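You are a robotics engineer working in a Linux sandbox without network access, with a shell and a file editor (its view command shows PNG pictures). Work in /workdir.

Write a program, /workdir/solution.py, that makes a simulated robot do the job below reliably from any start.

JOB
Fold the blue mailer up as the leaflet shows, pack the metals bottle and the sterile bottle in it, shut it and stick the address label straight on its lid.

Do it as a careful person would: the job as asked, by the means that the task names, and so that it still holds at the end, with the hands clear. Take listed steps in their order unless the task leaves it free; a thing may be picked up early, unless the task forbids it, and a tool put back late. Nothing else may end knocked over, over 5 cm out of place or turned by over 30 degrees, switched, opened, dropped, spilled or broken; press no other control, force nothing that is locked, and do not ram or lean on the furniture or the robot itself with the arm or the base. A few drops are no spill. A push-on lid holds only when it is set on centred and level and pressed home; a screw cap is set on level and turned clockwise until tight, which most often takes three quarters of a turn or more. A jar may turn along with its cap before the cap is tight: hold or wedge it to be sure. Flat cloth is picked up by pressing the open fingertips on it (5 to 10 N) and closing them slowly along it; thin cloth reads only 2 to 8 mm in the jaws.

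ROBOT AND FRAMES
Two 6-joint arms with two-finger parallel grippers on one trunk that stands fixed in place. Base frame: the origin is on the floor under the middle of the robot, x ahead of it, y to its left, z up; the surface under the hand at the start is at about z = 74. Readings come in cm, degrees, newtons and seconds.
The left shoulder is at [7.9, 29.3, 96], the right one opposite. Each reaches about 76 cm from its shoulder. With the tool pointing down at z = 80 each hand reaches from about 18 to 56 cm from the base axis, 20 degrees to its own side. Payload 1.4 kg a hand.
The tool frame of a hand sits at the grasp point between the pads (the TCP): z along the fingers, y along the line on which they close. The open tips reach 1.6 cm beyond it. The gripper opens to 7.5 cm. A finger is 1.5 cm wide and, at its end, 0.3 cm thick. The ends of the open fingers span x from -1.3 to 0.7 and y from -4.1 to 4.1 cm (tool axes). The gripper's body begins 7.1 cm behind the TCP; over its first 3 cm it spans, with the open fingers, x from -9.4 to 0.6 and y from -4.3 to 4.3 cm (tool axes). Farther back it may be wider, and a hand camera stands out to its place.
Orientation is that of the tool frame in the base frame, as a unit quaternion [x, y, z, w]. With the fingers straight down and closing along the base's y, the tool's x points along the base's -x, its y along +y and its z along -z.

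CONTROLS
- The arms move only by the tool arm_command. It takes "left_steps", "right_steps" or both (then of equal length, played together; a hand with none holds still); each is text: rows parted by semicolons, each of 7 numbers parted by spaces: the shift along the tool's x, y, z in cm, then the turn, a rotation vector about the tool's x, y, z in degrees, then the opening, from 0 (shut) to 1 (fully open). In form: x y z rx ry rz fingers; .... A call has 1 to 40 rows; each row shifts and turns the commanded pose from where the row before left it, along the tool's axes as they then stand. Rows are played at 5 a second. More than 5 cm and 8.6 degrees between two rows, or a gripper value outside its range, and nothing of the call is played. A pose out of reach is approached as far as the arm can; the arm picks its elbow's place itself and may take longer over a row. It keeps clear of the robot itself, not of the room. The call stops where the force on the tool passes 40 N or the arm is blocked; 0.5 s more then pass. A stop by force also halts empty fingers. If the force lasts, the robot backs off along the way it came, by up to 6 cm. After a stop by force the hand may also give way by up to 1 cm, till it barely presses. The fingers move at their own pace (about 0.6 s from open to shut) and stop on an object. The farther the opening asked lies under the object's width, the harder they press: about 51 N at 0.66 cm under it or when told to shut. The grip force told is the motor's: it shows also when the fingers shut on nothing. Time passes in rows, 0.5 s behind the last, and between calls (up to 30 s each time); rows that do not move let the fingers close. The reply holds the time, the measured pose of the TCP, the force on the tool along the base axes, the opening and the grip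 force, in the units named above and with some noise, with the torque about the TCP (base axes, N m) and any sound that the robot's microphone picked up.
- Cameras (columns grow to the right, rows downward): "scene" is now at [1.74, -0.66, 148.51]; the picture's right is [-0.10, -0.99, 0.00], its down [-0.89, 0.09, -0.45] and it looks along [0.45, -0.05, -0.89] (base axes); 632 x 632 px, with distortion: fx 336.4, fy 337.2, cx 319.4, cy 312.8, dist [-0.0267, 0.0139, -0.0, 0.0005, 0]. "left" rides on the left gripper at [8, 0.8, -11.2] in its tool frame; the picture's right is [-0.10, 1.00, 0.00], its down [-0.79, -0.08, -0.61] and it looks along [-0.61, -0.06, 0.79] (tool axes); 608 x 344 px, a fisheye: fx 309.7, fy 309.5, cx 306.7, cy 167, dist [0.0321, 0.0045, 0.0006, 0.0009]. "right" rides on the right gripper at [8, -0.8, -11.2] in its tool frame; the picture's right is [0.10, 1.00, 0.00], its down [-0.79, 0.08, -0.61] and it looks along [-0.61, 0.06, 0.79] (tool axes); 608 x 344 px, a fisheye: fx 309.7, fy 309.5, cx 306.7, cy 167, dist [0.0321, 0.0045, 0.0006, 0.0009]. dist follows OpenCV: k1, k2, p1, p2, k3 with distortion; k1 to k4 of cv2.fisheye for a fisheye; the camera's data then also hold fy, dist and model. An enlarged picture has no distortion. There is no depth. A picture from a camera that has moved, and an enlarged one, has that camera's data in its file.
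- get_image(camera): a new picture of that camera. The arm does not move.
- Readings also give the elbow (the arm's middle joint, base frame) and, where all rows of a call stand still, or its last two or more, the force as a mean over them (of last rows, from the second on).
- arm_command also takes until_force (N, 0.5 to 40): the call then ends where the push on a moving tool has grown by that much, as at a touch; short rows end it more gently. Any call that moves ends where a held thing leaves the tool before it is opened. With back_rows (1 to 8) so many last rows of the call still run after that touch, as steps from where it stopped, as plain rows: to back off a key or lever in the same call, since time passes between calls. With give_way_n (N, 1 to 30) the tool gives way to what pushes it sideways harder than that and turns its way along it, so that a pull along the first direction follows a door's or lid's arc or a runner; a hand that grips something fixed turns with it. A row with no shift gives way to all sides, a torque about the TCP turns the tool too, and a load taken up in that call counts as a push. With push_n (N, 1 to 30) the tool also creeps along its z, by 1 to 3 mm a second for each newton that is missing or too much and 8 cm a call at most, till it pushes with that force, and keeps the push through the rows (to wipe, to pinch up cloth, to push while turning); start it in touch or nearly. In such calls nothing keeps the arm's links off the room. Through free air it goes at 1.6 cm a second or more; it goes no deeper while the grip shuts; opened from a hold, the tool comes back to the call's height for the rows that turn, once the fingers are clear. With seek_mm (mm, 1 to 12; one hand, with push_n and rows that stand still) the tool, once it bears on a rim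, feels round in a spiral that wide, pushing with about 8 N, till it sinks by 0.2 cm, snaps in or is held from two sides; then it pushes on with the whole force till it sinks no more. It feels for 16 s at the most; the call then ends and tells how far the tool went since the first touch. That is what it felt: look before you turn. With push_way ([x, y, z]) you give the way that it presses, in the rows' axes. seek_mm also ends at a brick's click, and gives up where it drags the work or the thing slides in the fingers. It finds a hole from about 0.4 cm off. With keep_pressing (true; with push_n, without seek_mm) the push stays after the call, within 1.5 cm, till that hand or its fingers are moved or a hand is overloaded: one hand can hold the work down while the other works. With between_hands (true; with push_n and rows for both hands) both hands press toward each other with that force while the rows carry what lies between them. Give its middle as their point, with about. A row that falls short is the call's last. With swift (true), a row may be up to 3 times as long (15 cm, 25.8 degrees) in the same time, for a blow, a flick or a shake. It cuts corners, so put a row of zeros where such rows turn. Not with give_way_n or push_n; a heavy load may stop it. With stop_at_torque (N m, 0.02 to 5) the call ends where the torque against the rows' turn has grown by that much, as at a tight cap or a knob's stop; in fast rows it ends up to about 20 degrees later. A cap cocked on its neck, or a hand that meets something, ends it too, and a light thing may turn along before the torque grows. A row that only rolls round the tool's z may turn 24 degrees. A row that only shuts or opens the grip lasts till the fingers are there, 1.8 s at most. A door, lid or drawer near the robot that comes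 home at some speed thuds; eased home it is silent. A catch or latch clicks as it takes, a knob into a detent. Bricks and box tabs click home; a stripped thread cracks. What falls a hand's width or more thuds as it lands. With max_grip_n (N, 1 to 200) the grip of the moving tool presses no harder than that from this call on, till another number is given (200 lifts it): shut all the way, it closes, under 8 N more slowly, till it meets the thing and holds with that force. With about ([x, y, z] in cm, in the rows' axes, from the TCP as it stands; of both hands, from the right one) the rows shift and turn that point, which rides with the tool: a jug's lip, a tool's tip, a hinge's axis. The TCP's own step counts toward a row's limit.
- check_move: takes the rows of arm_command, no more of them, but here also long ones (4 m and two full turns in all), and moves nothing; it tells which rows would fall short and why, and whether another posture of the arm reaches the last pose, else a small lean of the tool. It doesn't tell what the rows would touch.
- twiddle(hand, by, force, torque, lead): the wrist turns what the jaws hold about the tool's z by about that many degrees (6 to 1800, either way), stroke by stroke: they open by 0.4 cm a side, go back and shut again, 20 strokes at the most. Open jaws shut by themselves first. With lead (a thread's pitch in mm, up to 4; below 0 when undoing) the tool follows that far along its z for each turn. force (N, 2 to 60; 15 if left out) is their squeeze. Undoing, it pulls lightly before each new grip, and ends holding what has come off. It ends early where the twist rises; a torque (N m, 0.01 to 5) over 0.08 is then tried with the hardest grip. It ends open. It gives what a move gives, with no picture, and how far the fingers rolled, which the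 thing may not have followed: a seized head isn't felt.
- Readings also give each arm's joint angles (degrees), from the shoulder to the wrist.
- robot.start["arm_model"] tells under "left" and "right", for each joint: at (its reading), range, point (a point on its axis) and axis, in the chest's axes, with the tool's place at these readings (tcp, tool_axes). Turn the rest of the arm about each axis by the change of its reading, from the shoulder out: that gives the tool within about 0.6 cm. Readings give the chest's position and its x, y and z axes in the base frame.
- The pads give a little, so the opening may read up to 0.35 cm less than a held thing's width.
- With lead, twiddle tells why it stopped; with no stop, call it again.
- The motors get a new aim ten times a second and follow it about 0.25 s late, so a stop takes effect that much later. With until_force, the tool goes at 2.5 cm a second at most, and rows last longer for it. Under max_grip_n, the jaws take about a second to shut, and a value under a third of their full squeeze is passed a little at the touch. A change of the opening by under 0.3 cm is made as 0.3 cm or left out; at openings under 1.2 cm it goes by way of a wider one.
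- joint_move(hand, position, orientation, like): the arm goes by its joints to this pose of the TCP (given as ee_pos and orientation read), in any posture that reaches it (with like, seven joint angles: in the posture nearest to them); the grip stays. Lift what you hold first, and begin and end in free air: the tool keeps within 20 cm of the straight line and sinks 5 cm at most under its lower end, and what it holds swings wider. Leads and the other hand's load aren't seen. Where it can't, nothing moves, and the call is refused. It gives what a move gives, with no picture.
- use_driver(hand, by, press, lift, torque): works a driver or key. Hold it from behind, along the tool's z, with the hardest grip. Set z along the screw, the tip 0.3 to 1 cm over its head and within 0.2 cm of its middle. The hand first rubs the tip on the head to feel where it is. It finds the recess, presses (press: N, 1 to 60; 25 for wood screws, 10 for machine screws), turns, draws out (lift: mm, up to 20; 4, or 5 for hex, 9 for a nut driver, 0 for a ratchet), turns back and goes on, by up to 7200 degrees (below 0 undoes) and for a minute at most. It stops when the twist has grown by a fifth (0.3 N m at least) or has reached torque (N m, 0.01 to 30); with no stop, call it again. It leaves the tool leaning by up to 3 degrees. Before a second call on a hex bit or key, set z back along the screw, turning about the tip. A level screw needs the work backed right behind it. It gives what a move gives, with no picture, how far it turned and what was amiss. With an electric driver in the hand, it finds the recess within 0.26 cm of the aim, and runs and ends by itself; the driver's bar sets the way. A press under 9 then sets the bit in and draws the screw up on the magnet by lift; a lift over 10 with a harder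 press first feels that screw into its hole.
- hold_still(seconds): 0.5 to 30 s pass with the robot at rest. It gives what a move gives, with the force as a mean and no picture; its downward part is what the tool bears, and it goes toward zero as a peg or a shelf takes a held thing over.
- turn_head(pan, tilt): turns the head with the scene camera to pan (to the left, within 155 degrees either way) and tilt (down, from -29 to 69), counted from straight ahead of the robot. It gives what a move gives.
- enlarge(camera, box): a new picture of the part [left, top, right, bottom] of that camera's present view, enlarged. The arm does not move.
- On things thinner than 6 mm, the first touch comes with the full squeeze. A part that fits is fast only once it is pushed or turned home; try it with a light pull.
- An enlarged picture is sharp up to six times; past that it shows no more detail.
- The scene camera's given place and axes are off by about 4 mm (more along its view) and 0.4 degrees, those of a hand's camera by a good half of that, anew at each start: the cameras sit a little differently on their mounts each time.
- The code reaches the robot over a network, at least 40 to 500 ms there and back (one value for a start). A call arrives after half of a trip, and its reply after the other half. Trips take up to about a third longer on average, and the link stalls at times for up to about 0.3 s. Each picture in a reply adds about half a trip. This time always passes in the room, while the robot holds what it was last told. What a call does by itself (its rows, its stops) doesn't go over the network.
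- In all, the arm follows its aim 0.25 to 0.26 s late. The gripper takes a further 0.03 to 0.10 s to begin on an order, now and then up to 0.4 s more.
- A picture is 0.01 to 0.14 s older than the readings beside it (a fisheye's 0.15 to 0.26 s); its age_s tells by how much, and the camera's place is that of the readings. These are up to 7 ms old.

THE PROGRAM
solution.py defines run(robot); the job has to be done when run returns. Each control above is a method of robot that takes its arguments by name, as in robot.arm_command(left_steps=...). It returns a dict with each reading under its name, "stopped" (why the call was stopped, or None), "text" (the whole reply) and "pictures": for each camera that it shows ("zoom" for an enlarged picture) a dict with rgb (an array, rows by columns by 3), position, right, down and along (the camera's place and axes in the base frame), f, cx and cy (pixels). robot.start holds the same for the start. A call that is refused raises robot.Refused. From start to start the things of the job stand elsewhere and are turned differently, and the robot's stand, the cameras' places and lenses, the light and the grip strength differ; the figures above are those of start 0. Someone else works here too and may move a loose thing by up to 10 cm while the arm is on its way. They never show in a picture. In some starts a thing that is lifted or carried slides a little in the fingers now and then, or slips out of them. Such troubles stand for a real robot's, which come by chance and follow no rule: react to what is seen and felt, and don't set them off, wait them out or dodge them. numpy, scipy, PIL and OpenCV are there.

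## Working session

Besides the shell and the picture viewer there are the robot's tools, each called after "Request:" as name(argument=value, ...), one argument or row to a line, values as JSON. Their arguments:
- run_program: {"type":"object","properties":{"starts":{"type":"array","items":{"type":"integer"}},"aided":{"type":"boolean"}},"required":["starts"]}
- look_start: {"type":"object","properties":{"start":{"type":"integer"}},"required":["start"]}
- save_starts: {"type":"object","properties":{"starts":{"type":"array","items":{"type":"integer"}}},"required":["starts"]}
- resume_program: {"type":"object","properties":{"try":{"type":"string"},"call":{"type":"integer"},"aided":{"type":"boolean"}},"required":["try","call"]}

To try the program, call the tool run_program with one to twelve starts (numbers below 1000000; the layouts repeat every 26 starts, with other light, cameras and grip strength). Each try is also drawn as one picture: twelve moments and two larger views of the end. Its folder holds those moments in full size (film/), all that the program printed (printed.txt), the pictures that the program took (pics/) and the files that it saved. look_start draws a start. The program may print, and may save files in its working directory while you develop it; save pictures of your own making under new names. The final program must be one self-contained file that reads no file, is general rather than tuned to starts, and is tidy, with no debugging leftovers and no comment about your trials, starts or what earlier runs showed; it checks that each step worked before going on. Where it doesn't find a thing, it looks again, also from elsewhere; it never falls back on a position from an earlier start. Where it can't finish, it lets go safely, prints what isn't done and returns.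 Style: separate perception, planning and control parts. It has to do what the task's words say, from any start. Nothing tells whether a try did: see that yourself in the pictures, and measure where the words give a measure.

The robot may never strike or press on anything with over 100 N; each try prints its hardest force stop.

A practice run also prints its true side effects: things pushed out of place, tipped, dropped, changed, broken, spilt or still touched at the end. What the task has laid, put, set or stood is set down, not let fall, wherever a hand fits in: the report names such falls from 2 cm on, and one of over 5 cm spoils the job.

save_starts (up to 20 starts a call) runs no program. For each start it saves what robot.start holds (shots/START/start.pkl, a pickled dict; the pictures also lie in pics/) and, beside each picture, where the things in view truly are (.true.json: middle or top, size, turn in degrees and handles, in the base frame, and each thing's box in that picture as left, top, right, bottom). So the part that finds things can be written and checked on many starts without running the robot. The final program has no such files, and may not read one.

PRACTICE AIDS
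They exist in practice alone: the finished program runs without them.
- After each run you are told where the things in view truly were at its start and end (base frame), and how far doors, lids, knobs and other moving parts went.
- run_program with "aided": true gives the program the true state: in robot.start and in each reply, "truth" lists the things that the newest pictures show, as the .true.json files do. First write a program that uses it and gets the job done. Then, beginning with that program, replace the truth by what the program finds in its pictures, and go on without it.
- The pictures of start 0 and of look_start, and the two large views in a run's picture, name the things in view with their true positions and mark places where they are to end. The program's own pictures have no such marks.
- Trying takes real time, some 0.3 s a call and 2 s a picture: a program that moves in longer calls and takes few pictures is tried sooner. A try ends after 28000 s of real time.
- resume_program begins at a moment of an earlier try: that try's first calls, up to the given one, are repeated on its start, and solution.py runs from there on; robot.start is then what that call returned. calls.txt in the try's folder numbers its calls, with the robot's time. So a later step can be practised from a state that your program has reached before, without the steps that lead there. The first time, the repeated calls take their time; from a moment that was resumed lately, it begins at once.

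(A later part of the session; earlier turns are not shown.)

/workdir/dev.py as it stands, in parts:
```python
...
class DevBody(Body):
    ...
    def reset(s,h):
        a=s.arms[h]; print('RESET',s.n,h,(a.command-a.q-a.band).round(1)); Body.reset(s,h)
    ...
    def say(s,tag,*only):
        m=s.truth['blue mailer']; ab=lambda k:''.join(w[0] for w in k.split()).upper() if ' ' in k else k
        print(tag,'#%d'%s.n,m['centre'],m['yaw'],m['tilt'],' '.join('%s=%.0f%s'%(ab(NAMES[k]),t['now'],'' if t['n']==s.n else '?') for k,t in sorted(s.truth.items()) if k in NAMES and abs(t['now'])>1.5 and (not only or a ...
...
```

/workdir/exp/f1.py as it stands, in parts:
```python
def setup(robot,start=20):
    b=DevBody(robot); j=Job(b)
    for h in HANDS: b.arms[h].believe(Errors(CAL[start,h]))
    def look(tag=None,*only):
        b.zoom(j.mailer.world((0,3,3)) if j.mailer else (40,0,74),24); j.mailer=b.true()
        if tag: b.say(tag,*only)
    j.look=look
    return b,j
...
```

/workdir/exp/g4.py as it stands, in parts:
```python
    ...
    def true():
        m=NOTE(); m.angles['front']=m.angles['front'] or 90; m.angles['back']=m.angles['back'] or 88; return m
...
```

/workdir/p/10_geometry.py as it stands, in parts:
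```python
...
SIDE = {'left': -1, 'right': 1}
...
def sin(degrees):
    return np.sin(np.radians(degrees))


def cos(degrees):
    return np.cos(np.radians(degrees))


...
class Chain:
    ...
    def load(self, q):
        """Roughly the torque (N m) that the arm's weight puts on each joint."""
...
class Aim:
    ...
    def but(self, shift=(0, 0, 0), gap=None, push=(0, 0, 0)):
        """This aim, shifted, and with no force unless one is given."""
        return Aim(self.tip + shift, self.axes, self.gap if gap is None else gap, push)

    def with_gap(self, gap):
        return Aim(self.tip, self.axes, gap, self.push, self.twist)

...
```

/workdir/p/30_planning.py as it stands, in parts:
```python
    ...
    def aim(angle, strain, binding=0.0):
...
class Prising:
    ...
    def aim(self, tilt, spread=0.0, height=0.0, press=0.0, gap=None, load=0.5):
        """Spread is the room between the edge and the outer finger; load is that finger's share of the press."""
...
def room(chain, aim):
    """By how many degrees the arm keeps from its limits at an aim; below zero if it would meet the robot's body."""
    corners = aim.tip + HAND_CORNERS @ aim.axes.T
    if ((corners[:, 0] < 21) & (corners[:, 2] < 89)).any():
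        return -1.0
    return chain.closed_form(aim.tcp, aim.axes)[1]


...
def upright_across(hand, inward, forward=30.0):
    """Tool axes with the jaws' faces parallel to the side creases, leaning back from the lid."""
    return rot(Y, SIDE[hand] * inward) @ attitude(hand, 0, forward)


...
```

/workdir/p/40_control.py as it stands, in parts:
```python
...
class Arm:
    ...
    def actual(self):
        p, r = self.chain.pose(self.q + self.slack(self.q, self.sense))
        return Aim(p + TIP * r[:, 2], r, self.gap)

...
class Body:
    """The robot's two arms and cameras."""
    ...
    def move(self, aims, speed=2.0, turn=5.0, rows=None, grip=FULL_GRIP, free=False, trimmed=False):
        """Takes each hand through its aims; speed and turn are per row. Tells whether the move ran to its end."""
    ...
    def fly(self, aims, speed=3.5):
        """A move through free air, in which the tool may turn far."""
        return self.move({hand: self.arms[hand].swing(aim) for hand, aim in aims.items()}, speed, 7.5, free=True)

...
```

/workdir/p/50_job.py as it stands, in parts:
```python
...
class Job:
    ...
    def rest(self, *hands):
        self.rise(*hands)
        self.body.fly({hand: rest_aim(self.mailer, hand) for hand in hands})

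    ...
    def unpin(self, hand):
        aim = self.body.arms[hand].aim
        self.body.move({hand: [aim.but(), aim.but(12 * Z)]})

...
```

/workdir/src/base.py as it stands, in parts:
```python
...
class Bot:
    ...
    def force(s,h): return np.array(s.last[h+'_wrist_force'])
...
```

```bash
cd /workdir && cat p/50_job.py dev.py b.sh sheet.py; for f in f1 g0 g1 g2 g3 g4 g5; do echo "--- $f"; cat exp/$f.py; done; ls exp runs | tr '\n' ' '
```

```text
# ======================================================================================================
# The job
# ======================================================================================================

class Job:
    def __init__(self, body):
        self.body = body
        self.mailer = None

    def rise(self, *hands, height=14.0):
        aims = {}
        for hand in hands:
            aim = self.body.arms[hand].aim
            aims[hand] = aim.but(Z * max(0.0, TABLE + height - aim.tip[2]))
        self.body.move(aims, speed=3)

    def rest(self, *hands):
        self.rise(*hands)
        self.body.fly({hand: rest_aim(self.mailer, hand) for hand in hands})

    def pin(self, hand, u, v, gap, lean, heading=0, force=18):
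        aim = pin_aim(self.mailer, hand, u, v, gap, lean, heading)
        self.body.fly({hand: aim.but(12 * Z)})
        self.body.move({hand: aim.but(Z)}, free=True)
        self.body.move({hand: [aim, aim.but(push=-force * Z)]}, speed=0.5)
        for _ in range(2):
            arm = self.body.arms[hand]
            self.body.move({hand: arm.actual.but(gap=gap, push=-force * Z)}, rows=2)

    def unpin(self, hand):
        aim = self.body.arms[hand].aim
        self.body.move({hand: [aim.but(), aim.but(12 * Z)]})

    def slide(self, path, edge):
        body = self.body
        hand, aims = sliding_stroke({hand: arm.chain for hand, arm in body.arms.items()}, path, edge)
        body.fly({hand: aims[0].but(10 * Z)})
        body.move({hand: aims[0].but(Z)}, free=True)
        body.move({hand: [aims[0], aims[0].but(push=-5 * Z)]}, speed=0.4)
        drag = [1.5 * (b.tip - a.tip) / max(0.5, np.linalg.norm(b.tip - a.tip)) for a, b in zip(aims, aims[1:])]
        body.move({hand: [aim.but(push=pull - 5 * Z) for aim, pull in zip(aims[1:], drag)]}, speed=1, turn=4)
        body.move({hand: [aims[-1], aims[-1].but(10 * Z)]})
        return hand


# ---- dev harness ----
np.set_printoptions(precision=2, suppress=True, linewidth=170)
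CAL={(20, 'right'): [0.7, -1.081, 1.955, -2.375, 1.231, 2.226, 0.0, 0.127, 0.2, 0.108, 1.006, 0.0, -0.139, -0.089, -0.018, -0.041, -0.043, -0.078, 0.395, 0.255, -0.036, -0.141, -0.395, -0.039], (20, 'left'): [-1.34, 2.161, -3.076, 5.369, 0.67, 0.356, 0.0, 0.028, 0.197, 1.329, 0.135, 0.0, -0.25, -0.09, 0.077, -0.058, -0.02, -0.104, -0.147, 0.101, 0.224, 0.086, 0.113, -0.041], (13, 'right'): [-0.758, -0.785, 3.053, -3.35, -2.158, 3.609, 0.0, 0.182, 0.209, 0.021, 1.085, 0.0, -0.125, -0.079, -0.038, -0.041, 0.024, -0.093, 0.177, -0.024, -0.495, -0.041, -0.03, 0.027], (13, 'left'): [-0.314, 0.304, 0.361, -0.013, 1.187, 2.34, -0.0, 0.128, 0.202, 0.641, 0.751, 0.0, -0.158, -0.095, -0.017, -0.046, -0.023, -0.08, -0.147, -0.014, 0.26, -0.057, -0.451, -0.016]}
NAMES={'front wall':'front','back wall':'back','lid':'lid','tuck flap':'tuck'}
for _h in HANDS: NAMES|={_h+' front ear':_h+' front ear',_h+' back ear':_h+' back ear',_h+' outer wall':_h+' outer',_h+' wall top':_h+' top',_h+' inner wall':_h+' inner',_h+' lid wing':_h+' wing'}
import re
class DevBody(Body):
    chk=True
    def __init__(s,robot):
        Body.__init__(s,robot); s.truth={}; s.n=0; s.note(robot.start); s.scene=None
    def note(s,r):
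        for t in r.get('truth',[]): t['n']=s.n; s.truth[t['name'].replace('blue mailer ','')]=t
    def call(s,c,**a):
        if c=='arm_command' and s.chk:
            t=s.robot.check_move(**{k:v for k,v in a.items() if k.endswith('steps')})['text']; s.n+=1
            if 'fall short' in t: print('SHORT',s.n,re.sub(r'row [\d, ]+ \(','(',t)[:150])
        r=Body.call(s,c,**a); s.n+=1; s.note(r)
        if r.get('stopped'): print('STOP',s.n,r['stopped'][:150])
        if 'click' in r.get('text','') or 'thud' in r.get('text',''): print('SOUND',s.n,[l for l in r['text'].split('\n') if 'click' in l or 'thud' in l][0][:100])
        return r
    def reset(s,h):
        a=s.arms[h]; print('RESET',s.n,h,(a.command-a.q-a.band).round(1)); Body.reset(s,h)
    def true(s):
        m=s.truth['blue mailer']
        return Mailer(*m['centre'][:2],m['yaw'],{NAMES[k]:t['now'] for k,t in s.truth.items() if k in NAMES})
    def say(s,tag,*only):
        m=s.truth['blue mailer']; ab=lambda k:''.join(w[0] for w in k.split()).upper() if ' ' in k else k
        print(tag,'#%d'%s.n,m['centre'],m['yaw'],m['tilt'],' '.join('%s=%.0f%s'%(ab(NAMES[k]),t['now'],'' if t['n']==s.n else '?') for k,t in sorted(s.truth.items()) if k in NAMES and abs(t['now'])>1.5 and (not only or any(o in NAMES[k] for o in only))))
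    def zoom(s,p,half=20.):
        if s.scene is None: s.scene=s.call('get_image',camera='scene')['pictures']['scene']
        c=s.scene; d=np.asarray(p,float)-c['position']; z=d@c['along']
        u=c['cx']+c['f']*(d@c['right'])/z; v=c['cy']+c['f']*(d@c['down'])/z; w=half*c['f']/z
        return s.call('enlarge',camera='scene',box=[int(u-w),int(v-w),int(u-w)+int(2*w),int(v-w)+int(2*w)])['pictures']['zoom']

    only=(); every=1; wn=0; ref=None
    def watch(s,hand,aimed,reached):
        s.wn+=1
        if s.wn%s.every: return
        a=s.arms[hand]; m=s.true(); o=s.arms[OTHER[hand]]
        t='%d/%d e%s F%s'%(reached,aimed,((a.actual.tip-a.aim.tip)@m.axes).round(1),a.force.round(0))
        if s.ref is not None: t+=' pin%s%.0f'%((o.actual.tip-s.ref.tip)[:2].round(1),rotvec_of(o.actual.axes@s.ref.axes.T)[2])
        s.say(t,*s.only)
#!/bin/bash
cat p/[0-9]*.py dev.py "$@" > solution.py; python3 -m py_compile solution.py; date
import sys,glob,cv2,numpy as np
# sheet.py [run|-] pattern cols width [from to]
run=sys.argv[1]
run=sorted(glob.glob('runs/*'))[-1] if run=='-' else sorted(glob.glob(f'runs/{run}*'))[0]
pat=sys.argv[2]; cols=int(sys.argv[3]); w=int(sys.argv[4])
fs=[f for f in sorted(glob.glob(run+'/pics/*.png')) if any(p in f.split('/')[-1] for p in pat.split(','))] if pat!='film' else sorted(glob.glob(run+'/film/*.png'))
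if len(sys.argv)>5: fs=fs[int(sys.argv[5]):(int(sys.argv[6]) if len(sys.argv)>6 else None)]
ims=[]
for f in fs:
    im=cv2.imread(f); im=cv2.resize(im,(w,int(im.shape[0]*w/im.shape[1])),interpolation=cv2.INTER_AREA)
    im=(255*(im/255.)**0.7).astype(np.uint8)
    cv2.putText(im,f.split('/')[-1][:-4],(3,16),0,0.5,(0,255,255),1); ims.append(im)
rows=[]
for i in range(0,len(ims),cols):
    r=ims[i:i+cols]; h=max(x.shape[0] for x in r)
    r=[np.pad(x,((0,h-x.shape[0]),(0,0),(0,0))) for x in r]+[np.zeros((h,w,3),np.uint8)]*(cols-len(r)); rows.append(np.hstack(r))
cv2.imwrite('v/s.png',np.vstack(rows)); print(run,len(fs))
--- f1
def setup(robot,start=20):
    b=DevBody(robot); j=Job(b)
    for h in HANDS: b.arms[h].believe(Errors(CAL[start,h]))
    def look(tag=None,*only):
        b.zoom(j.mailer.world((0,3,3)) if j.mailer else (40,0,74),24); j.mailer=b.true()
        if tag: b.say(tag,*only)
    j.look=look
    return b,j
def check(b,**ways):
    args={}
    for h,way in ways.items():
        p,R=b.arms[h].sent; rows=[]
        for aim in way:
            rows.append(' '.join('%.3f'%x for x in [*(R.T@(aim.tcp-p)),*rotvec_of(R.T@aim.axes),(aim.gap or 0)/7.5])); p,R=aim.tcp,aim.axes
        args[h+'_steps']=';'.join(rows)
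    return b.robot.check_move(**args)
def to_middle(j,T=Mailer(40,-1,-90)):
    j.body.call('turn_head',pan=0,tilt=62); j.look(); j.rest('left','right')
    for k in range(3):
        j.rest(j.slide(straight_path(j.mailer,T,wrap(-90-j.mailer.yaw)),25)); j.look()
        if np.linalg.norm(j.mailer.origin-T.origin)<1.5: break
    j.look('slid')
def resume(robot,start=20):
    b,j=setup(robot,start); b.chk=False
    for h in HANDS: Body.reset(b,h)
    b.chk=True; b.call('turn_head',pan=0,tilt=62); j.look(); return b,j
--- g0
def play(b,j,hand,aims,*only,every=1,lead=2,**k):
    b.only=only; b.every=every; b.ref=b.arms[OTHER[hand]].actual
    r=b.follow(hand,aims,lead,**k); b.every=1; b.watch(hand,len(aims)-1,r)
def touch(b,hand,aim):
    a=b.arms[hand]; low=aim.but(Z*(TABLE+standoff(aim.axes,Z)-aim.tip[2]))
    b.move({hand:[low,low.but(-.4*Z,push=-3*Z)]},speed=.4); dz=a.actual.tip[2]-low.tip[2]; print('touch',round(dz,2),a.force.round(0))
    b.move({hand:[aim.but((dz+.6)*Z),aim.but(dz*Z)]},speed=.4); print(' up',(a.actual.tip-a.aim.tip).round(2))
    return dz

def L(m,*d): return m.axes@np.array(d,float)
--- g1
def prise(b,j,hand,flap,bh,N,g,top,stop=.5):
    P=Prising(j.mailer,hand,flap,bh); a=b.arms[hand]; names={'inner':[hand+' inner',hand+' top'],'wing':[hand+' wing','back'],'back ear':[hand+' back ear','back']}.get(flap,[flap,hand+' back ear'])
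    w=P.width-stop; m0=j.mailer
    def A():
        m=b.true(); t=a.actual; o=t.axes[:,1]*np.sign(t.axes[:,1]@m.axes@P.outward); f=m.local(t.tip-o*a.gap/2)-P.foot; e=m.local(t.tip+o*a.gap/2)
        return ' | %.0f+%.0f %.2f g%.0f F%.0f ft%+.1f'%(*[m.angles[n] for n in names],a.gap,a.grip,a.force[2],f@P.outward)
    b.fly({hand:P.aim(-1,.6,8)}); b.move({hand:P.aim(-1,.6,1)},free=True)
    b.move({hand:[P.aim(-1,.6,0),P.aim(-1,.6,0,8,None,.4)]},speed=.3); s='%s %s b%.1f N%d g%d\n'%(hand[0],flap,bh,N,g)
    a.aim=a.aim.with_gap(P.span-.9)
    b.move({hand:[P.aim(-1,0,0,8,P.span-.9,.4)]*3+[P.aim(-1,0,0,n,P.span-.9,3/n) for n in np.linspace(8,N,4)]},rows=1,grip=g); s+=A()
    a.aim=a.aim.with_gap(w)
    b.move({hand:[P.aim(-1,-.3,0,N,w,3/N)]*2+[P.aim(t,-.3,0,N,w,max(0,.1-t/20)) for t in np.arange(1,top+1,3)]},rows=1,grip=g); s+=A()
    e=top*.45
    b.move({hand:[P.aim(t,-.3,0,N,w,0) for t in np.arange(top-2,e,-3)]+[P.aim(e,-.3,0,N/2,w,0)]},rows=1,grip=g); s+=A()
    w=min(7.5,a.gap+1.4)
    b.move({hand:[P.aim(e,-.3,0,0,w)]},rows=4); b.move({hand:[P.aim(e,-.3,2,0,w),P.aim(10,0,8,0,w)]})
    j.rest(hand); j.look(); s+=A()[:9]; print(s,(j.mailer.origin-m0.origin)[:2].round(1),j.mailer.yaw-m0.yaw)
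def run(robot):
    b,j=resume(robot); b.chk=False
    prise(b,j,'right','front',1.4,26,16,25)
    prise(b,j,'right','front',1.4,26,16,37)
    prise(b,j,'left','wing',1.4,24,14,25)
    prise(b,j,'right','back ear',1.2,20,12,34,.7)
    prise(b,j,'right','back',1.4,24,14,49)
    prise(b,j,'right','inner',1.2,26,16,34,.9)
    j.look('end')
--- g2
def run(robot):
    b,j=resume(robot); b.chk=False; m=j.mailer
    j.pin('left',16.2,0,7.5,38,0,30); j.look('side %s'%b.arms['left'].force); m=j.mailer
    keys=[(44,7.5,14.5,55,0,0),(80,6.5,13,58,-10,0),(110,6.5,11.5,55,-10,0),(134,6.5,9.6,50,-10,0),(154,6.5,9.2,45,-10,0)]
    W,B=sweep(m,'right','back',keys); out=W[0].but(L(m,8,0,0))
    b.fly({'right':out.but(8*Z)}); b.move({'right':out},free=True)
    play(b,j,'right',W,'back','wing','lid',speed=1); j.look()
    b.move({'right':B},speed=1.5)
    b.move({'right':[B[-1].but(L(m,2,1,0)),B[-1].but(L(m,11,1,3))]}); j.unpin('left'); j.rest('left','right'); b.call('get_image',camera='right'); j.look('out')
--- g3
EARS={'back ear':[(-35,13,7.2,50,-15,0),(0,13,7.2,50,-10,0),(35,13,7.2,50,0,-15),(70,13,7.2,50,20,-30),(105,13,7.2,50,40,-45),(142,13,7.2,42,50,-60)],
 'front ear':[(-50,13,-7.4,20,25,50),(0,13,-7.4,25,30,45),(35,13,-7.4,32,32,45),(70,13,-7.4,40,30,35),(105,13,-7.4,45,22,40),(142,13,-7.4,50,10,55)]}
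def ears(b,j,hand):
    s=SIDE[hand]; j.pin(OTHER[hand],16.2,0,7.5,38,0,24); j.look('pin %s %s'%(b.arms[OTHER[hand]].force,b.arms[OTHER[hand]].actual.tip),'ear')
    for e in EARS:
        m=j.mailer; name=hand+' '+e; m.angles['back']=88
        W,B=sweep(m,hand,name,EARS[e]); out=W[0].but(L(m,s*4,0,2))
        b.fly({hand:out.but(L(m,s*3,0,8))}); b.move({hand:out},free=True)
        play(b,j,hand,W,name,'front','back',every=2,lead=3,speed=1.2); j.look()
        b.move({hand:B},speed=1.5); b.move({hand:[B[-1].but(L(m,s*3,0,2)),B[-1].but(L(m,s*8,0,9))]}); j.look(e)
    j.unpin(OTHER[hand]); j.rest('left','right')
def run(robot):
    b,j=resume(robot); b.chk=False; j.mailer.angles|={'front':93}
    NOTE=b.true
    def true():
        m=NOTE(); m.angles['front']=m.angles['front'] or 92; m.angles['back']=m.angles['back'] or 88; return m
    b.true=true
    ears(b,j,'right'); j.look(); ears(b,j,'left'); j.look('end')
--- g4
def resume2(robot):
    b,j=resume(robot); b.chk=False; NOTE=b.true
    def true():
        m=NOTE(); m.angles['front']=m.angles['front'] or 90; m.angles['back']=m.angles['back'] or 88; return m
    b.true=true; j.mailer=true(); return b,j
def roll(b,j,hand):
    s=SIDE[hand]; m=j.mailer; C,D=roll_over(m,hand); out=C[0].but(L(m,s*2,0,0)); on=(hand+' inner',hand+' top',hand+' outer',hand+' front',hand+' back','front','back')
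    b.fly({hand:out.but(8*Z)}); b.move({hand:out.but(Z)},free=True); dz=touch(b,hand,out); C=[w.but(dz*Z,push=w.push) for w in C]; D=[w.but(dz*Z,push=w.push) for w in D]
    play(b,j,hand,C,*on[:5],every=2,lead=3,speed=1.2); j.look('curled')
    for i in range(len(D)):
        b.move({hand:D[i]},speed=.5,grip=20); a=b.arms[hand]; b.say('down e%s g%.1f/%.1f %.0f F%s'%(((a.actual.tip-a.aim.tip)@m.axes).round(1),a.gap,a.aim.gap,a.grip,a.force.round(0)),*on[:5])
        if i==3: j.look()
    b.move({hand:D[-1].with_gap(0)},rows=4,grip=30); j.look('squeezed %.2f'%a.gap)
    b.move({hand:D[-1].but(gap=3)},rows=4); b.move({hand:a.aim.but(-8*a.aim.axes[:,2])})
def run(robot):
    b,j=resume2(robot)
    j.pin('left',3.5,-1.5,4.5,38,20,18); j.look('pin'); roll(b,j,'right'); j.unpin('left'); j.rest('left','right'); j.look('end')
--- g5
def squeeze(b,j,hand):
    s=SIDE[hand]; m=j.mailer; a=b.arms[hand]; on=(hand,)
    D=[m.aim((s*(o-g/2*cos(t)),0,h+.3+g/2*sin(t)),upright_across(hand,t),g,(-s*f,0,0)) for o,h,t,g,f in [(13.4,9,30,7.5,0),(13,2.6,30,7.5,0),(9.75,2.6,30,7.5,2.5),(9.75,2.6,40,5,2.5),(9.75,2.5,20,3.4,1),(9.75,2.1,5,2,0),(9.75,1.9,0,.85,0)]]
    b.fly({hand:D[0].but(4*Z)})
    for d in D:
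        b.move({hand:d},speed=.5,grip=10); b.say('down g%.1f %.0f F%s'%(a.gap,a.grip,a.force.round(0)),*on)
    b.move({hand:D[-1].with_gap(0)},rows=6,grip=6); b.say('sq g%.2f %.0f'%(a.gap,a.grip),*on)
    b.move({hand:a.aim.but(-.8*Z,push=-8*Z)},rows=4,grip=6); j.look('pushed g%.2f %.0f'%(a.gap,a.grip))
    b.move({hand:a.aim.but(gap=3)},rows=4); b.move({hand:a.aim.but(-8*a.aim.axes[:,2])})
def run(robot):
    b,j=setup(robot); b.chk=False; Body.reset(b,'right'); j.look()
    squeeze(b,j,'right'); j.rest('right'); j.look('end')
exp: e1.py e10.py e11.py e12.py e13.py e2.py e3.py e4.py e5.py e6.py e7.py e8.py e9.py f1.py f2.py f3.py f4.py f5.py g0.py g1.py g2.py g3.py g4.py g5.py h1.py  runs: 003_start0 004_start19 005_start20 006_start20 007_start20 008_start20 009_start20 010_start20 011_start20 012_start20 012_start3 013_start13 013_start20 014_start13 014_start20 015_start20 016_start20 017_start20 018_start20 019_start20 020_start12 021_start20 022_start20 023_start20 024_start20 025_start20 026_start20 027_start20 028_start20 029_start20 030_start20 031_start20 032_start20 033_start20 034_start20 035_start20 036_start20 037_start20 038_start20 039_start20 040_start20 041_start20 042_start20 043_start13 043_start20 043_start5 044_start20 045_start20 046_start20 047_start20 048_start20 049_start20 050_start20 051_start20 052_start20 053_start20 054_start20 
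```

View /workdir/start0/pics/000_scene.png

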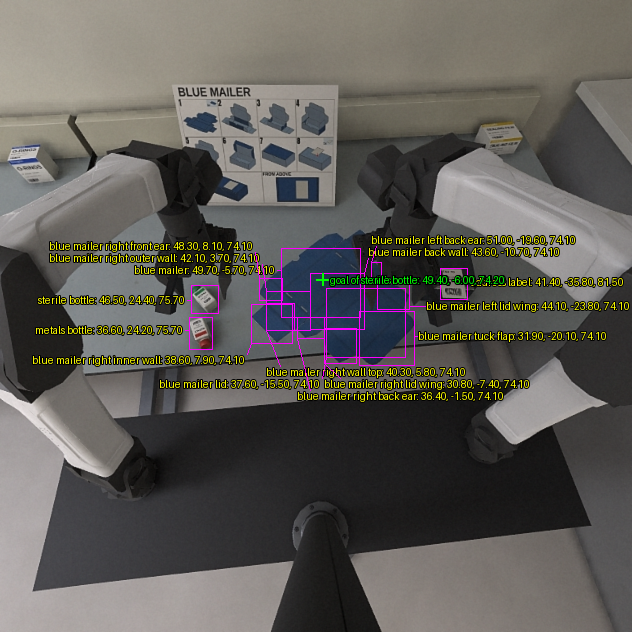

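```bash
cd /workdir && cat runs/054_start20/printed.txt; tail -22 runs/054_start20/calls.txt | cut -c1-150; ls runs/054_start20 runs/054_start20/pics; python3 sheet.py 054 zoom 3 520
```

```text
down g7.5 0 F[-1.  1.  1.] #5 [39.2, 1.6, 74.1] -96.0 0 RBE=87 RFE=88 RI=63 RW=13 RO=49 RT=38
down g7.5 0 F[ 2. -1.  2.] #6 [39.2, 1.6, 74.1] -96.0 0 RBE=87 RFE=88 RI=63 RW=13 RO=49 RT=38
down g7.5 0 F[-4. -5.  2.] #7 [39.2, 1.6, 74.1] -96.0 0 RBE=90 RFE=90 RI=62 RW=13 RO=90 RT=38
down g5.1 1 F[-1. -1.  2.] #8 [39.2, 1.7, 74.2] -96.0 1 RBE=90 RFE=90 RI=62 RW=13 RO=90 RT=38
down g3.3 1 F[-3. -3.  1.] #9 [39.2, 1.7, 74.2] -96.0 1 RBE=90 RFE=90 RI=80 RW=13 RO=90 RT=47
down g1.9 0 F[-2. -4.  2.] #10 [39.2, 1.7, 74.1] -96.0 0 RBE=89 RFE=90 RI=100 RW=18 RO=89 RT=58
down g0.9 2 F[-2. -3.  1.] #11 [39.2, 1.7, 74.1] -96.0 0 RBE=90 RFE=90 RI=113 RW=18 RO=90 RT=63
sq g0.61 7 #12 [39.2, 1.7, 74.1] -96.0 0 RBE=90 RFE=90 RI=115 RW=18 RO=90 RT=65
pushed g0.64 9 #14 [39.2, 1.7, 74.1] -96.0 0 back=90? front=92 LBE=-21 LFE=-32 LW=-12? RBE=90 RFE=90 RI=112 RW=18? RO=90 RT=68
end #19 [39.2, 1.7, 74.1] -96.0 0 back=83 front=91 LBE=-21 LFE=-32 LW=-12 RBE=82? RFE=88? RI=67? RW=18 RO=52? RT=38
310 597.5 s arm_command
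311 600.7 s arm_command
312 601.1 s enlarge
313 602.3 s joint_move
314 602.7 s get_image
315 603.2 s enlarge
316 606.2 s arm_command
317 608.7 s arm_command
318 612.2 s arm_command
319 614.5 s arm_command
320 616.6 s arm_command
321 618.8 s arm_command
322 620.9 s arm_command
323 623.1 s arm_command
324 625.2 s arm_command
325 626.8 s arm_command
326 627.1 s enlarge
327 629.0 s arm_command
328 631.3 s arm_command
329 633.1 s arm_command
330 636.2 s arm_command
331 636.5 s enlarge
runs/054_start20:
calls.txt
film
film.png
pics
printed.txt
solution.py

runs/054_start20/pics:
375_zoom.json
375_zoom.png
377_scene.json
377_scene.png
378_zoom.json
378_zoom.png
389_zoom.json
389_zoom.png
395_zoom.json
395_zoom.png
runs/054_start20 4
```

View /workdir/v/s.png

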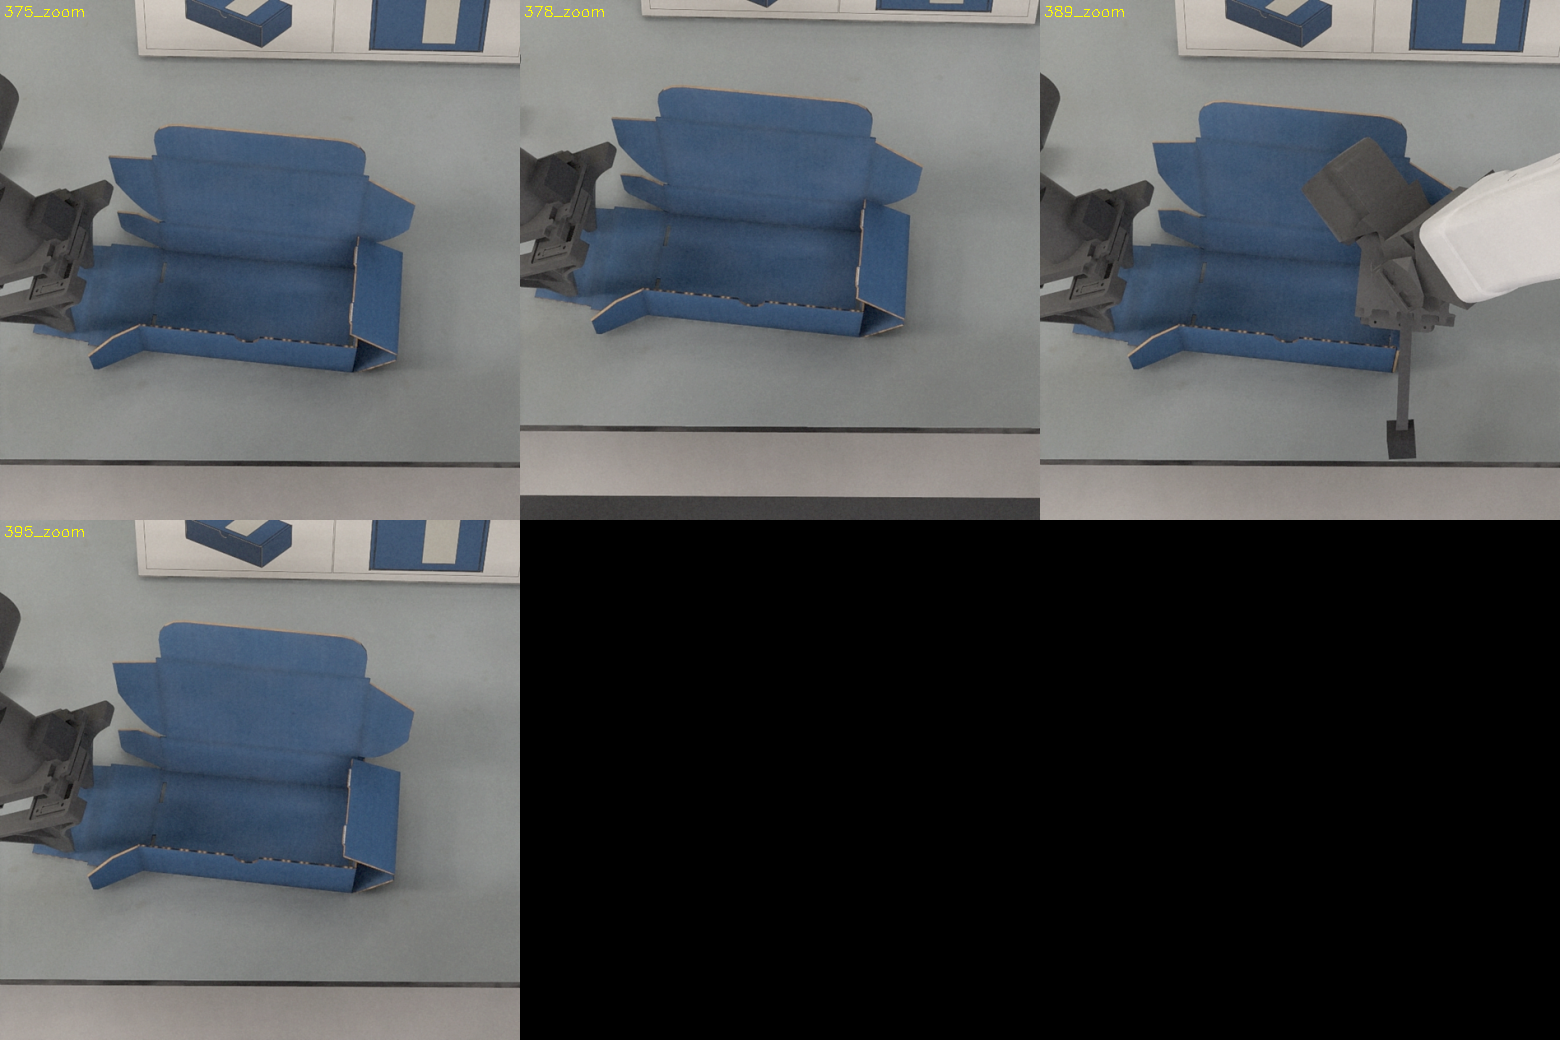

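```bash
cd /workdir && cat runs/051_start20/printed.txt | cut -c1-200; echo; cat runs/052_start20/printed.txt | cut -c1-200; python3 - <<'E'
import json,glob
f=sorted(glob.glob('shots/20/pics/*scene*.true.json')+glob.glob('shots/20/*scene*.true.json'))
print(f)
d=json.load(open(f[0]))
for t in (d if isinstance(d,list) else d.get('things',d)):
    if 'right' in t['name'] or t['name']=='blue mailer': print(t)
E
```

```text
STOP 8 stopped in row 7 (left hand): the arm was blocked (forearm on something outside); the commanded pose is now the measured one
pin #11 [39.4, 1.8, 74.1] -96.0 0 back=87 front=82 LBE=-21 LFE=-32 LW=-12 RBE=79 RFE=81 RI=15? RW=14?
touch 0.41 [-6. -6. 13.]
 up [0.01 0.24 0.15]
6/6 e[ 0.1 -0.2 -0.1] F[ 1. -1. -3.] pin[-0. -0.]-0 #17 [39.3, 1.8, 74.1] -96.0 0 RBE=79 RFE=81 RI=28 RO=10 RT=7
12/12 e[-0.1 -0.   0. ] F[-1. -1. -2.] pin[-0. -0.]-0 #19 [39.3, 1.8, 74.1] -96.0 0 RBE=79? RFE=81 RI=33 RO=36 RT=10
18/18 e[-0.2  0.1  0.4] F[-0. -2. -2.] pin[-0. -0.]-0 #21 [39.3, 1.8, 74.1] -96.0 0 RBE=85 RFE=85 RI=30 RO=66 RT=8
24/24 e[ 0.2 -0.1 -0.2] F[-3. -4.  1.] pin[-0. -0.]-0 #23 [39.3, 1.8, 74.1] -96.0 0 RBE=90 RFE=90 RI=25 RO=90 RT=6
29/29 e[-0.   0.1  0.1] F[-3. -4.  3.] pin[-0.1 -0. ]-0 #25 [39.3, 1.8, 74.1] -96.0 0 RBE=99 RFE=97 RI=41 RO=91 RT=41
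31/31 e[0.  0.1 0. ] F[-1. -4.  2.] pin[-0.1 -0. ]-0 #26 [39.3, 1.8, 74.1] -96.0 0 RBE=97 RFE=96 RI=39 RO=91 RT=59
curled #27 [39.3, 1.8, 74.1] -96.0 0 back=83 front=82 LBE=-21 LFE=-32 LW=-12? RBE=96 RFE=95 RI=39 RW=14 RO=91 RT=59
down e[-0.1 -0.   0. ] g0.0/0.0 39 F[ 1. -1. -1.] #28 [39.3, 1.8, 74.1] -96.0 0 RBE=90 RFE=90 RI=30 RO=90 RT=45
down e[-0.2 -0.1  0. ] g5.7/5.6 0 F[2. 4. 0.] #29 [39.3, 1.8, 74.1] -96.0 0 RBE=87 RFE=87 RI=36 RO=78 RT=55
down e[-0.5  0.   0.7] g5.7/5.6 1 F[-1.  3.  5.] #30 [39.3, 1.8, 74.1] -96.0 0 RBE=88 RFE=96 RI=54 RO=81 RT=57
down e[-0.9  0.3  0.7] g4.2/4.0 0 F[-3. -3.  6.] #31 [39.3, 1.8, 74.1] -96.0 0 RBE=89 RFE=102 RI=71 RO=86 RT=44
down e[-0.2  0.1  0.1] g3.0/2.8 0 F[-2. -2.  2.] #33 [39.3, 1.8, 74.1] -96.0 0 RBE=89 RFE=89 RI=83 RO=88 RT=63
down e[-0.   0.1  0.1] g1.6/1.7 1 F[-1.  2.  3.] #34 [39.3, 1.8, 74.1] -96.0 0 RBE=89 RFE=89 RI=97 RO=90 RT=67
down e[ 0.1  0.  -0.1] g0.6/0.6 34 F[ 3.  2. -0.] #35 [39.3, 1.8, 74.1] -96.0 0 RBE=90 RFE=90 RI=112 RO=90 RT=68
squeezed 0.59 #37 [39.3, 1.8, 74.1] -96.0 0 back=84 front=83 LBE=-21 LFE=-32 LW=-12? RBE=90 RFE=90 RI=112 RW=14? RO=90 RT=68
end #43 [39.3, 1.6, 74.1] -96.0 0 back=84? front=83? LBE=-21 LFE=-32 LW=-12 RBE=82? RFE=82 RI=62 RW=14 RO=51 RT=38

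start #3 [39.3, 1.8, 74.1] -96.0 0 back=84 front=84 LBE=-21 LFE=-32 RBE=89 RFE=89 RI=98 RO=89 RT=67
light g0.61 10 #4 [39.3, 1.8, 74.1] -96.0 0 RBE=90 RFE=90 RI=114 RO=90 RT=66
down g0.61 11 [-0.6 -0.8 10.6] [38.6  -7.43 76.56] #5 [39.3, 1.8, 74.1] -96.0 0 RBE=90 RFE=90 RI=114 RO=90 RT=66
down g0.62 10 [ 0.5 -0.4 11.4] [38.82 -7.36 76.03] #6 [39.3, 1.8, 74.1] -96.0 0 RBE=90 RFE=90 RI=111 RO=90 RT=69
down g0.62 10 [ 0.5 -0.6 15.4] [38.87 -7.34 75.32] #7 [39.3, 1.8, 74.1] -96.0 0 RBE=90 RFE=90 RI=110 RO=90 RT=70
end #11 [39.3, 1.8, 74.1] -96.0 0 back=83 front=83 LBE=-21 LFE=-32 RBE=89? RFE=82 RI=66 RW=14 RO=52 RT=40
['shots/20/pics/000_scene.true.json']
{'name': 'blue mailer', 'centre': [37.1, 5.7, 74.1], 'size': [19.1, 10.6, 0.2], 'yaw': -92.0, 'tilt': 0, 'foot_top_z': [74.0, 74.2], 'box': [258, 330, 319, 363]}
{'name': 'blue mailer right front ear', 'centre': [29.1, -5.7, 74.1], 'handles': [[29.4, -7.5, 74.1]], 'moves': 'turns', 'axis': [-1.0, 0.04, 0.0], 'pivot': [28.9, -3.4, 74.1], 'now': -0.0, 'shut_open': [90.0, 0.0], 'box': [318, 359, 334, 374]}
{'name': 'blue mailer right outer wall', 'centre': [36.7, -6.4, 74.1], 'moves': 'turns', 'axis': [-1.0, 0.04, 0.0], 'pivot': [36.8, -3.9, 74.1], 'now': 0.0, 'shut_open': [90.0, 0.0], 'box': [318, 328, 334, 359]}
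{'name': 'blue mailer right wall top', 'centre': [36.6, -9.2, 74.1], 'moves': 'turns', 'axis': [-1.0, 0.04, 0.0], 'pivot': [36.6, -8.9, 74.1], 'now': 0.0, 'shut_open': [90.0, 0.0], 'box': [332, 329, 336, 358]}
{'name': 'blue mailer right inner wall', 'centre': [36.5, -11.8, 74.1], 'handles': [[36.4, -13.5, 74.1]], 'moves': 'turns', 'axis': [-1.0, 0.04, 0.0], 'pivot': [36.6, -9.4, 74.1], 'now': 0.0, 'shut_open': [90.0, 0.0], 'box': [332, 329, 350, 358]}
{'name': 'blue mailer right back ear', 'centre': [44.3, -6.2, 74.1], 'handles': [[43.9, -8.0, 74.1]], 'moves': 'turns', 'axis': [-1.0, 0.04, 0.0], 'pivot': [44.6, -4.0, 74.1], 'now': 0.0, 'shut_open': [90.0, 0.0], 'box': [319, 318, 330, 329]}
```

```bash
cd /workdir && cat > exp/g6.py <<'E'
def squeeze(b,j,hand,fw=45,v=-1.2):
    s=SIDE[hand]; m=j.mailer; a=b.arms[hand]; on=(hand,'back','front')
    D=[m.aim((s*(o-g/2*cos(t)),v,h+.3+g/2*sin(t)),upright_across(hand,t,fw),g,(-s*f,0,0)) for o,h,t,g,f in [(13.4,9,30,7.5,0),(13,2.6,30,7.5,0),(9.75,2.6,30,7.5,2.5),(9.75,2.6,40,5,2.5),(9.75,2.5,20,3.4,1),(9.75,2.1,5,2,0),(9.75,2.1,0,.85,0)]]
    print([round(room(a.chain,d)) for d in D])
    b.fly({hand:D[0].but(4*Z)})
    b.move({hand:D[:-1]},speed=.6,grip=10); b.move({hand:D[-1]},speed=.5,grip=10); j.look('down g%.1f %.0f F%s'%(a.gap,a.grip,a.force.round(0)),*on)
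    for g in (5,25):
        b.move({hand:D[-1].with_gap(0)},rows=6,grip=g); b.say('sq g%.2f %.0f'%(a.gap,a.grip),*on)
    for k in range(3):
        b.move({hand:a.aim.but(-.3*Z,push=-(10+10*k)*Z)},rows=4,grip=25); b.say('pushed g%.2f %.0f z%.2f'%(a.gap,a.grip,a.actual.tip[2]),*on)
    j.look()
    b.move({hand:a.aim.but(gap=3)},rows=4); b.move({hand:a.aim.but(-8*a.aim.axes[:,2])})
def run(robot):
    b,j=setup(robot); b.chk=False; Body.reset(b,'right'); j.look()
    squeeze(b,j,'right'); j.rest('right'); j.look('end')
E
./b.sh exp/f1.py exp/g0.py exp/g6.py
```

```text
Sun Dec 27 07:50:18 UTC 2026
```

Request:
resume_program(
  try="053_start20",
  call=312,
  aided=true,
)

```text
start 20: the program ran to its end; ended at 639 s after 19 calls; force stops 0; side effects: kit mailer left inner is still touched; picture: runs/055_start20/film.png
truly, at the start (base frame, cm): blue mailer middle [37.1, 5.7, 74.1], turned -92.0 degrees; metals bottle middle [34.9, 36.2, 75.7], turned 122.0 degrees; blue mailer inside top [37.5, 5.6, 74.2], turned -92.0 degrees; sterile bottle middle [55.1, 32.0, 75.7], turned -4.0 degrees; address label middle [40.3, -43.4, 81.5], turned -75.0 degrees; blue mailer left inner wall middle [37.8, 23.2, 74.1], turned to 0.0 degrees (shut 90.0, open 0.0); blue mailer left wall top middle [37.7, 20.5, 74.1], turned to 0.0 degrees (shut 90.0, open 0.0); blue mailer right front ear middle [29.1, -5.7, 74.1], turned to -0.0 degrees (shut 90.0, open 0.0); blue mailer left front ear middle [29.9, 17.6, 74.1], turned to -0.0 degrees (shut 90.0, open 0.0); blue mailer left outer wall middle [37.6, 17.8, 74.1], turned to 0.0 degrees (shut 90.0, open 0.0); blue mailer right outer wall middle [36.7, -6.4, 74.1], turned to 0.0 degrees (shut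 90.0, open 0.0); blue mailer right wall top middle [36.6, -9.2, 74.1], turned to 0.0 degrees (shut 90.0, open 0.0); blue mailer right inner wall middle [36.5, -11.8, 74.1], turned to 0.0 degrees (shut 90.0, open 0.0); blue mailer left back ear middle [45.2, 17.0, 74.1], turned to 0.0 degrees (shut 90.0, open 0.0); blue mailer front wall middle [29.4, 5.9, 74.1], turned to 0.0 degrees (shut 90.0, open 0.0); blue mailer right back ear middle [44.3, -6.2, 74.1], turned to 0.0 degrees (shut 90.0, open 0.0)
truly, at the end (base frame, cm): blue mailer middle [39.2, 1.7, 74.1], turned -96.0 degrees; metals bottle middle [34.9, 36.2, 75.7], turned 122.0 degrees; blue mailer inside top [39.6, 1.6, 74.2], turned -96.0 degrees; sterile bottle middle [55.1, 32.0, 75.7], turned -4.0 degrees; address label middle [40.3, -43.4, 81.5], turned -75.0 degrees; blue mailer left inner wall middle [41.1, 19.1, 74.1], turned to 0.9 degrees (shut 90.0, open 0.0); blue mailer left wall top middle [40.8, 16.4, 74.1], turned to -0.6 degrees (shut 90.0, open 0.0); blue mailer left outer wall middle [40.5, 13.7, 74.1], turned to -0.3 degrees (shut 90.0, open 0.0); blue mailer left front ear middle [33.7, 13.6, 76.3], turned to -31.8 degrees (shut 90.0, open 0.0); blue mailer left back ear middle [46.7, 12.4, 76.4], turned to -21.2 degrees (shut 90.0, open 0.0); blue mailer left lid wing middle [46.5, 11.4, 84.5], turned to -11.9 degrees (shut 90.0, open 0.0); blue mailer front wall middle [33.6, 2.3, 76.6], turned to 83.5 degrees (shut 90.0, open 0.0); blue mailer back wall middle [44.6, 1.1, 76.6], turned to 86.7 degrees (shut 90.0, open 0.0); blue mailer lid middle [45.0, 1.0, 84.3], turned to 0.7 degrees (shut 90.0, open 0.0); blue mailer right lid wing middle [43.4, -9.4, 84.5], turned to 13.3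 degrees (shut 90.0, open 0.0); blue mailer right wall top middle [37.8, -11.0, 78.3], turned to 37.8 degrees (shut 90.0, open 0.0)
truly, parts that move: blue mailer left inner wall turns from 90 (shut) to 0 (open) degrees: 0 at the start, 0 to 3.2 on the way, 0.9 at the end; blue mailer left wall top turns from 90 (shut) to 0 (open) degrees: 0 at the start, -0.9 to 3.4 on the way, -0.6 at the end; blue mailer right front ear turns from 90 (shut) to 0 (open) degrees: -0 at the start, -0 to 89.9 on the way, 82.1 at the end; blue mailer left front ear turns from 90 (shut) to 0 (open) degrees: -0 at the start, -32.2 to -0 on the way, -31.8 at the end; blue mailer left outer wall turns from 90 (shut) to 0 (open) degrees: 0 at the start, -0.3 to 3.7 on the way, -0.3 at the end; blue mailer right outer wall turns from 90 (shut) to 0 (open) degrees: 0 at the start, 0 to 90.4 on the way, 90.4 at the end; blue mailer right wall top turns from 90 (shut) to 0 (open) degrees: 0 at the start, 0 to 67.7 on the way, 37.8 at the end; blue mailer right inner wall turns from 90 (shut) to 0 (open) degrees: 0 at the start, 0 to 113.1 on the way, 65.5 at the end
[24, 21, 27, 20, 30, 39, 42]
down g0.9 1 F[-1. -3.  1.] #7 [39.2, 1.6, 74.1] -96.0 0 back=90? front=90 LBE=-21 LFE=-32 RBE=90 RFE=90 RI=113 RW=13? RO=90 RT=63
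sq g0.62 7 #8 [39.2, 1.7, 74.1] -96.0 0 back=90? front=90 LBE=-21 LFE=-32 RBE=90 RFE=90 RI=112 RW=13? RO=90 RT=68
sq g0.59 24 #9 [39.2, 1.7, 74.1] -96.0 0 back=90? front=90 LBE=-21 LFE=-32 RBE=90 RFE=90 RI=113 RW=13? RO=90 RT=67
pushed g0.59 25 z76.86 #10 [39.2, 1.7, 74.1] -96.0 0 back=90? front=90 LBE=-21 LFE=-32 RBE=90 RFE=90 RI=113 RW=13? RO=90 RT=67
pushed g0.59 25 z77.36 #11 [39.2, 1.7, 74.1] -96.0 0 back=90? front=90 LBE=-21 LFE=-32 RBE=90 RFE=90 RI=113 RW=13? RO=90 RT=67
pushed g0.59 25 z77.88 #12 [39.2, 1.7, 74.1] -96.0 0 back=90? front=90 LBE=-21 LFE=-32 RBE=90 RFE=90 RI=113 RW=13? RO=90 RT=67
RESET 17 right [-3.9 16.4 -7.2  9.4  0.7 -4.4]
end #19 [39.2, 1.7, 74.1] -96.0 0 back=87 front=84 LBE=-21 LFE=-32 LW=-12 RBE=90? RFE=82? RI=66? RW=13 RO=90? RT=38
```

```bash
cd /workdir && cat > exp/g7.py <<'E'
def run(robot):
    b,j=setup(robot); b.chk=False; Body.reset(b,'right'); j.look(); hand='right'; a=b.arms[hand]; on=(hand,'back','front'); m=j.mailer
    def S(t): b.say('%s g%.2f %.0f z%.2f F%s'%(t,a.gap,a.grip,a.reading[0][2],a.force.round(0)),'right','back')
    b.move({hand:a.aim.but(.8*Z,gap=1.0)},rows=3); S('up')
    b.move({hand:a.aim.with_gap(0)},rows=6,grip=25); S('sq')
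    for k in range(3):
        b.move({hand:a.aim.but(-.3*Z,push=-(14+7*k)*Z)},rows=4,grip=25); S('push')
    b.move({hand:a.aim.but(gap=1.0)},rows=4); S('open')
    b.move({hand:a.aim.but(gap=1.5)},rows=4); S('open')
    b.unpin('left'); 
E
sed -i 's/b.unpin(.left.); /j.look("x")/' exp/g7.py; ./b.sh exp/f1.py exp/g0.py exp/g7.py
```

```text
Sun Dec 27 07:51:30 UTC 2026
```

Request:
resume_program(
  try="054_start20",
  call=323,
  aided=true,
)

```text
start 20: the program ran to its end; ended at 644 s after 11 calls; force stops 0; side effects: kit mailer right side is still touched; kit mailer right inner is still touched; kit mailer left inner is still touched; picture: runs/056_start20/film.png
truly, at the start (base frame, cm): blue mailer middle [37.1, 5.7, 74.1], turned -92.0 degrees; metals bottle middle [34.9, 36.2, 75.7], turned 122.0 degrees; blue mailer inside top [37.5, 5.6, 74.2], turned -92.0 degrees; sterile bottle middle [55.1, 32.0, 75.7], turned -4.0 degrees; address label middle [40.3, -43.4, 81.5], turned -75.0 degrees; blue mailer left inner wall middle [37.8, 23.2, 74.1], turned to 0.0 degrees (shut 90.0, open 0.0); blue mailer left wall top middle [37.7, 20.5, 74.1], turned to 0.0 degrees (shut 90.0, open 0.0); blue mailer right front ear middle [29.1, -5.7, 74.1], turned to -0.0 degrees (shut 90.0, open 0.0); blue mailer left front ear middle [29.9, 17.6, 74.1], turned to -0.0 degrees (shut 90.0, open 0.0); blue mailer left outer wall middle [37.6, 17.8, 74.1], turned to 0.0 degrees (shut 90.0, open 0.0); blue mailer right outer wall middle [36.7, -6.4, 74.1], turned to 0.0 degrees (shut 90.0, open 0.0); blue mailer right wall top middle [36.6, -9.2, 74.1], turned to 0.0 degrees (shut 90.0, open 0.0); blue mailer right inner wall middle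 [36.5, -11.8, 74.1], turned to 0.0 degrees (shut 90.0, open 0.0); blue mailer left back ear middle [45.2, 17.0, 74.1], turned to 0.0 degrees (shut 90.0, open 0.0); blue mailer front wall middle [29.4, 5.9, 74.1], turned to 0.0 degrees (shut 90.0, open 0.0); blue mailer right back ear middle [44.3, -6.2, 74.1], turned to 0.0 degrees (shut 90.0, open 0.0)
truly, at the end (base frame, cm): blue mailer middle [39.2, 1.7, 74.1], turned -96.0 degrees; metals bottle middle [34.9, 36.2, 75.7], turned 122.0 degrees; blue mailer inside top [39.6, 1.6, 74.2], turned -96.0 degrees; sterile bottle middle [55.1, 32.0, 75.7], turned -4.0 degrees; address label middle [40.3, -43.4, 81.5], turned -75.0 degrees; blue mailer right inner wall middle [38.2, -6.9, 77.0], turned to 109.4 degrees (shut 90.0, open 0.0); blue mailer right wall top middle [38.1, -7.7, 79.3], turned to 56.4 degrees (shut 90.0, open 0.0); blue mailer right outer wall middle [38.1, -7.9, 76.7], turned to 89.2 degrees (shut 90.0, open 0.0); blue mailer left inner wall middle [41.1, 19.1, 74.1], turned to 1.0 degrees (shut 90.0, open 0.0); blue mailer right front ear middle [35.2, -7.3, 76.4], turned to 89.5 degrees (shut 90.0, open 0.0); blue mailer left wall top middle [40.8, 16.4, 74.1], turned to -0.9 degrees (shut 90.0, open 0.0); blue mailer right back ear middle [41.4, -8.0, 76.8], turned to 89.3 degrees (shut 90.0, open 0.0); blue mailer left outer wall middle [40.5, 13.7, 74.1], turned to 0.1 degrees (shut 90.0, open 0.0); blue mailer left front ear middle [34.0, 13.6, 76.5], turned to -32.1 degrees (shut 90.0, open 0.0); blue mailer left back ear middle [46.8, 12.4, 76.3], turned to -21.2 degrees (shut 90.0, open 0.0); blue mailer right lid wing middle [43.9, -9.4, 84.5], turned to 18.1 degrees (shut 90.0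, open 0.0)
truly, parts that move: blue mailer left inner wall turns from 90 (shut) to 0 (open) degrees: 0 at the start, 0 to 3.2 on the way, 1 at the end; blue mailer left wall top turns from 90 (shut) to 0 (open) degrees: 0 at the start, -0.9 to 2.5 on the way, -0.9 at the end; blue mailer right front ear turns from 90 (shut) to 0 (open) degrees: -0 at the start, -0 to 90 on the way, 89.5 at the end; blue mailer left front ear turns from 90 (shut) to 0 (open) degrees: -0 at the start, -32.2 to -0 on the way, -32.1 at the end; blue mailer left outer wall turns from 90 (shut) to 0 (open) degrees: 0 at the start, -4.9 to 2.1 on the way, 0.1 at the end; blue mailer right outer wall turns from 90 (shut) to 0 (open) degrees: 0 at the start, 0 to 90.5 on the way, 89.2 at the end; blue mailer right wall top turns from 90 (shut) to 0 (open) degrees: 0 at the start, 0 to 67.3 on the way, 56.4 at the end; blue mailer right inner wall turns from 90 (shut) to 0 (open) degrees: 0 at the start, 0 to 115.9 on the way, 109.4 at the end
up g0.86 1 z78.43 F[ 1.  1. -2.] #4 [39.2, 1.7, 74.7] -96.0 3 LBE=-21 RBE=90 RFE=90 RI=113 RW=18 RO=90 RT=63
sq g0.59 22 z78.11 F[1. 0. 1.] #5 [39.2, 1.7, 74.7] -96.0 1 LBE=-21 RBE=90 RFE=90 RI=116 RW=18 RO=90 RT=64
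push g0.59 21 z77.27 F[ 1.  0. 17.] #6 [39.2, 1.7, 74.1] -96.0 0 LBE=-21 RBE=90 RFE=90 RI=116 RW=18 RO=90 RT=64
push g0.59 22 z77.07 F[-0. -1. 22.] #7 [39.2, 1.7, 74.1] -96.0 0 LBE=-21 RBE=90 RFE=90 RI=116 RW=18 RO=90 RT=64
push g0.62 24 z76.04 F[-0. -1. 25.] #8 [39.2, 1.7, 74.1] -96.0 0 LBE=-21 RBE=90 RFE=90 RI=113 RW=18 RO=90 RT=67
open g0.88 2 z77.91 F[-2. -2. -2.] #9 [39.2, 1.7, 74.6] -96.0 3 LBE=-21 RBE=90 RFE=90 RI=115 RW=18 RO=90 RT=60
open g1.40 1 z77.60 F[-3. -2.  1.] #10 [39.2, 1.7, 74.1] -96.0 0 LBE=-21 RBE=89 RFE=90 RI=109 RW=18 RO=89 RT=56
x #11 [39.2, 1.7, 74.1] -96.0 0 LBE=-21 LFE=-32 RBE=89 RFE=90 RI=109 RW=18 RO=89 RT=56
```

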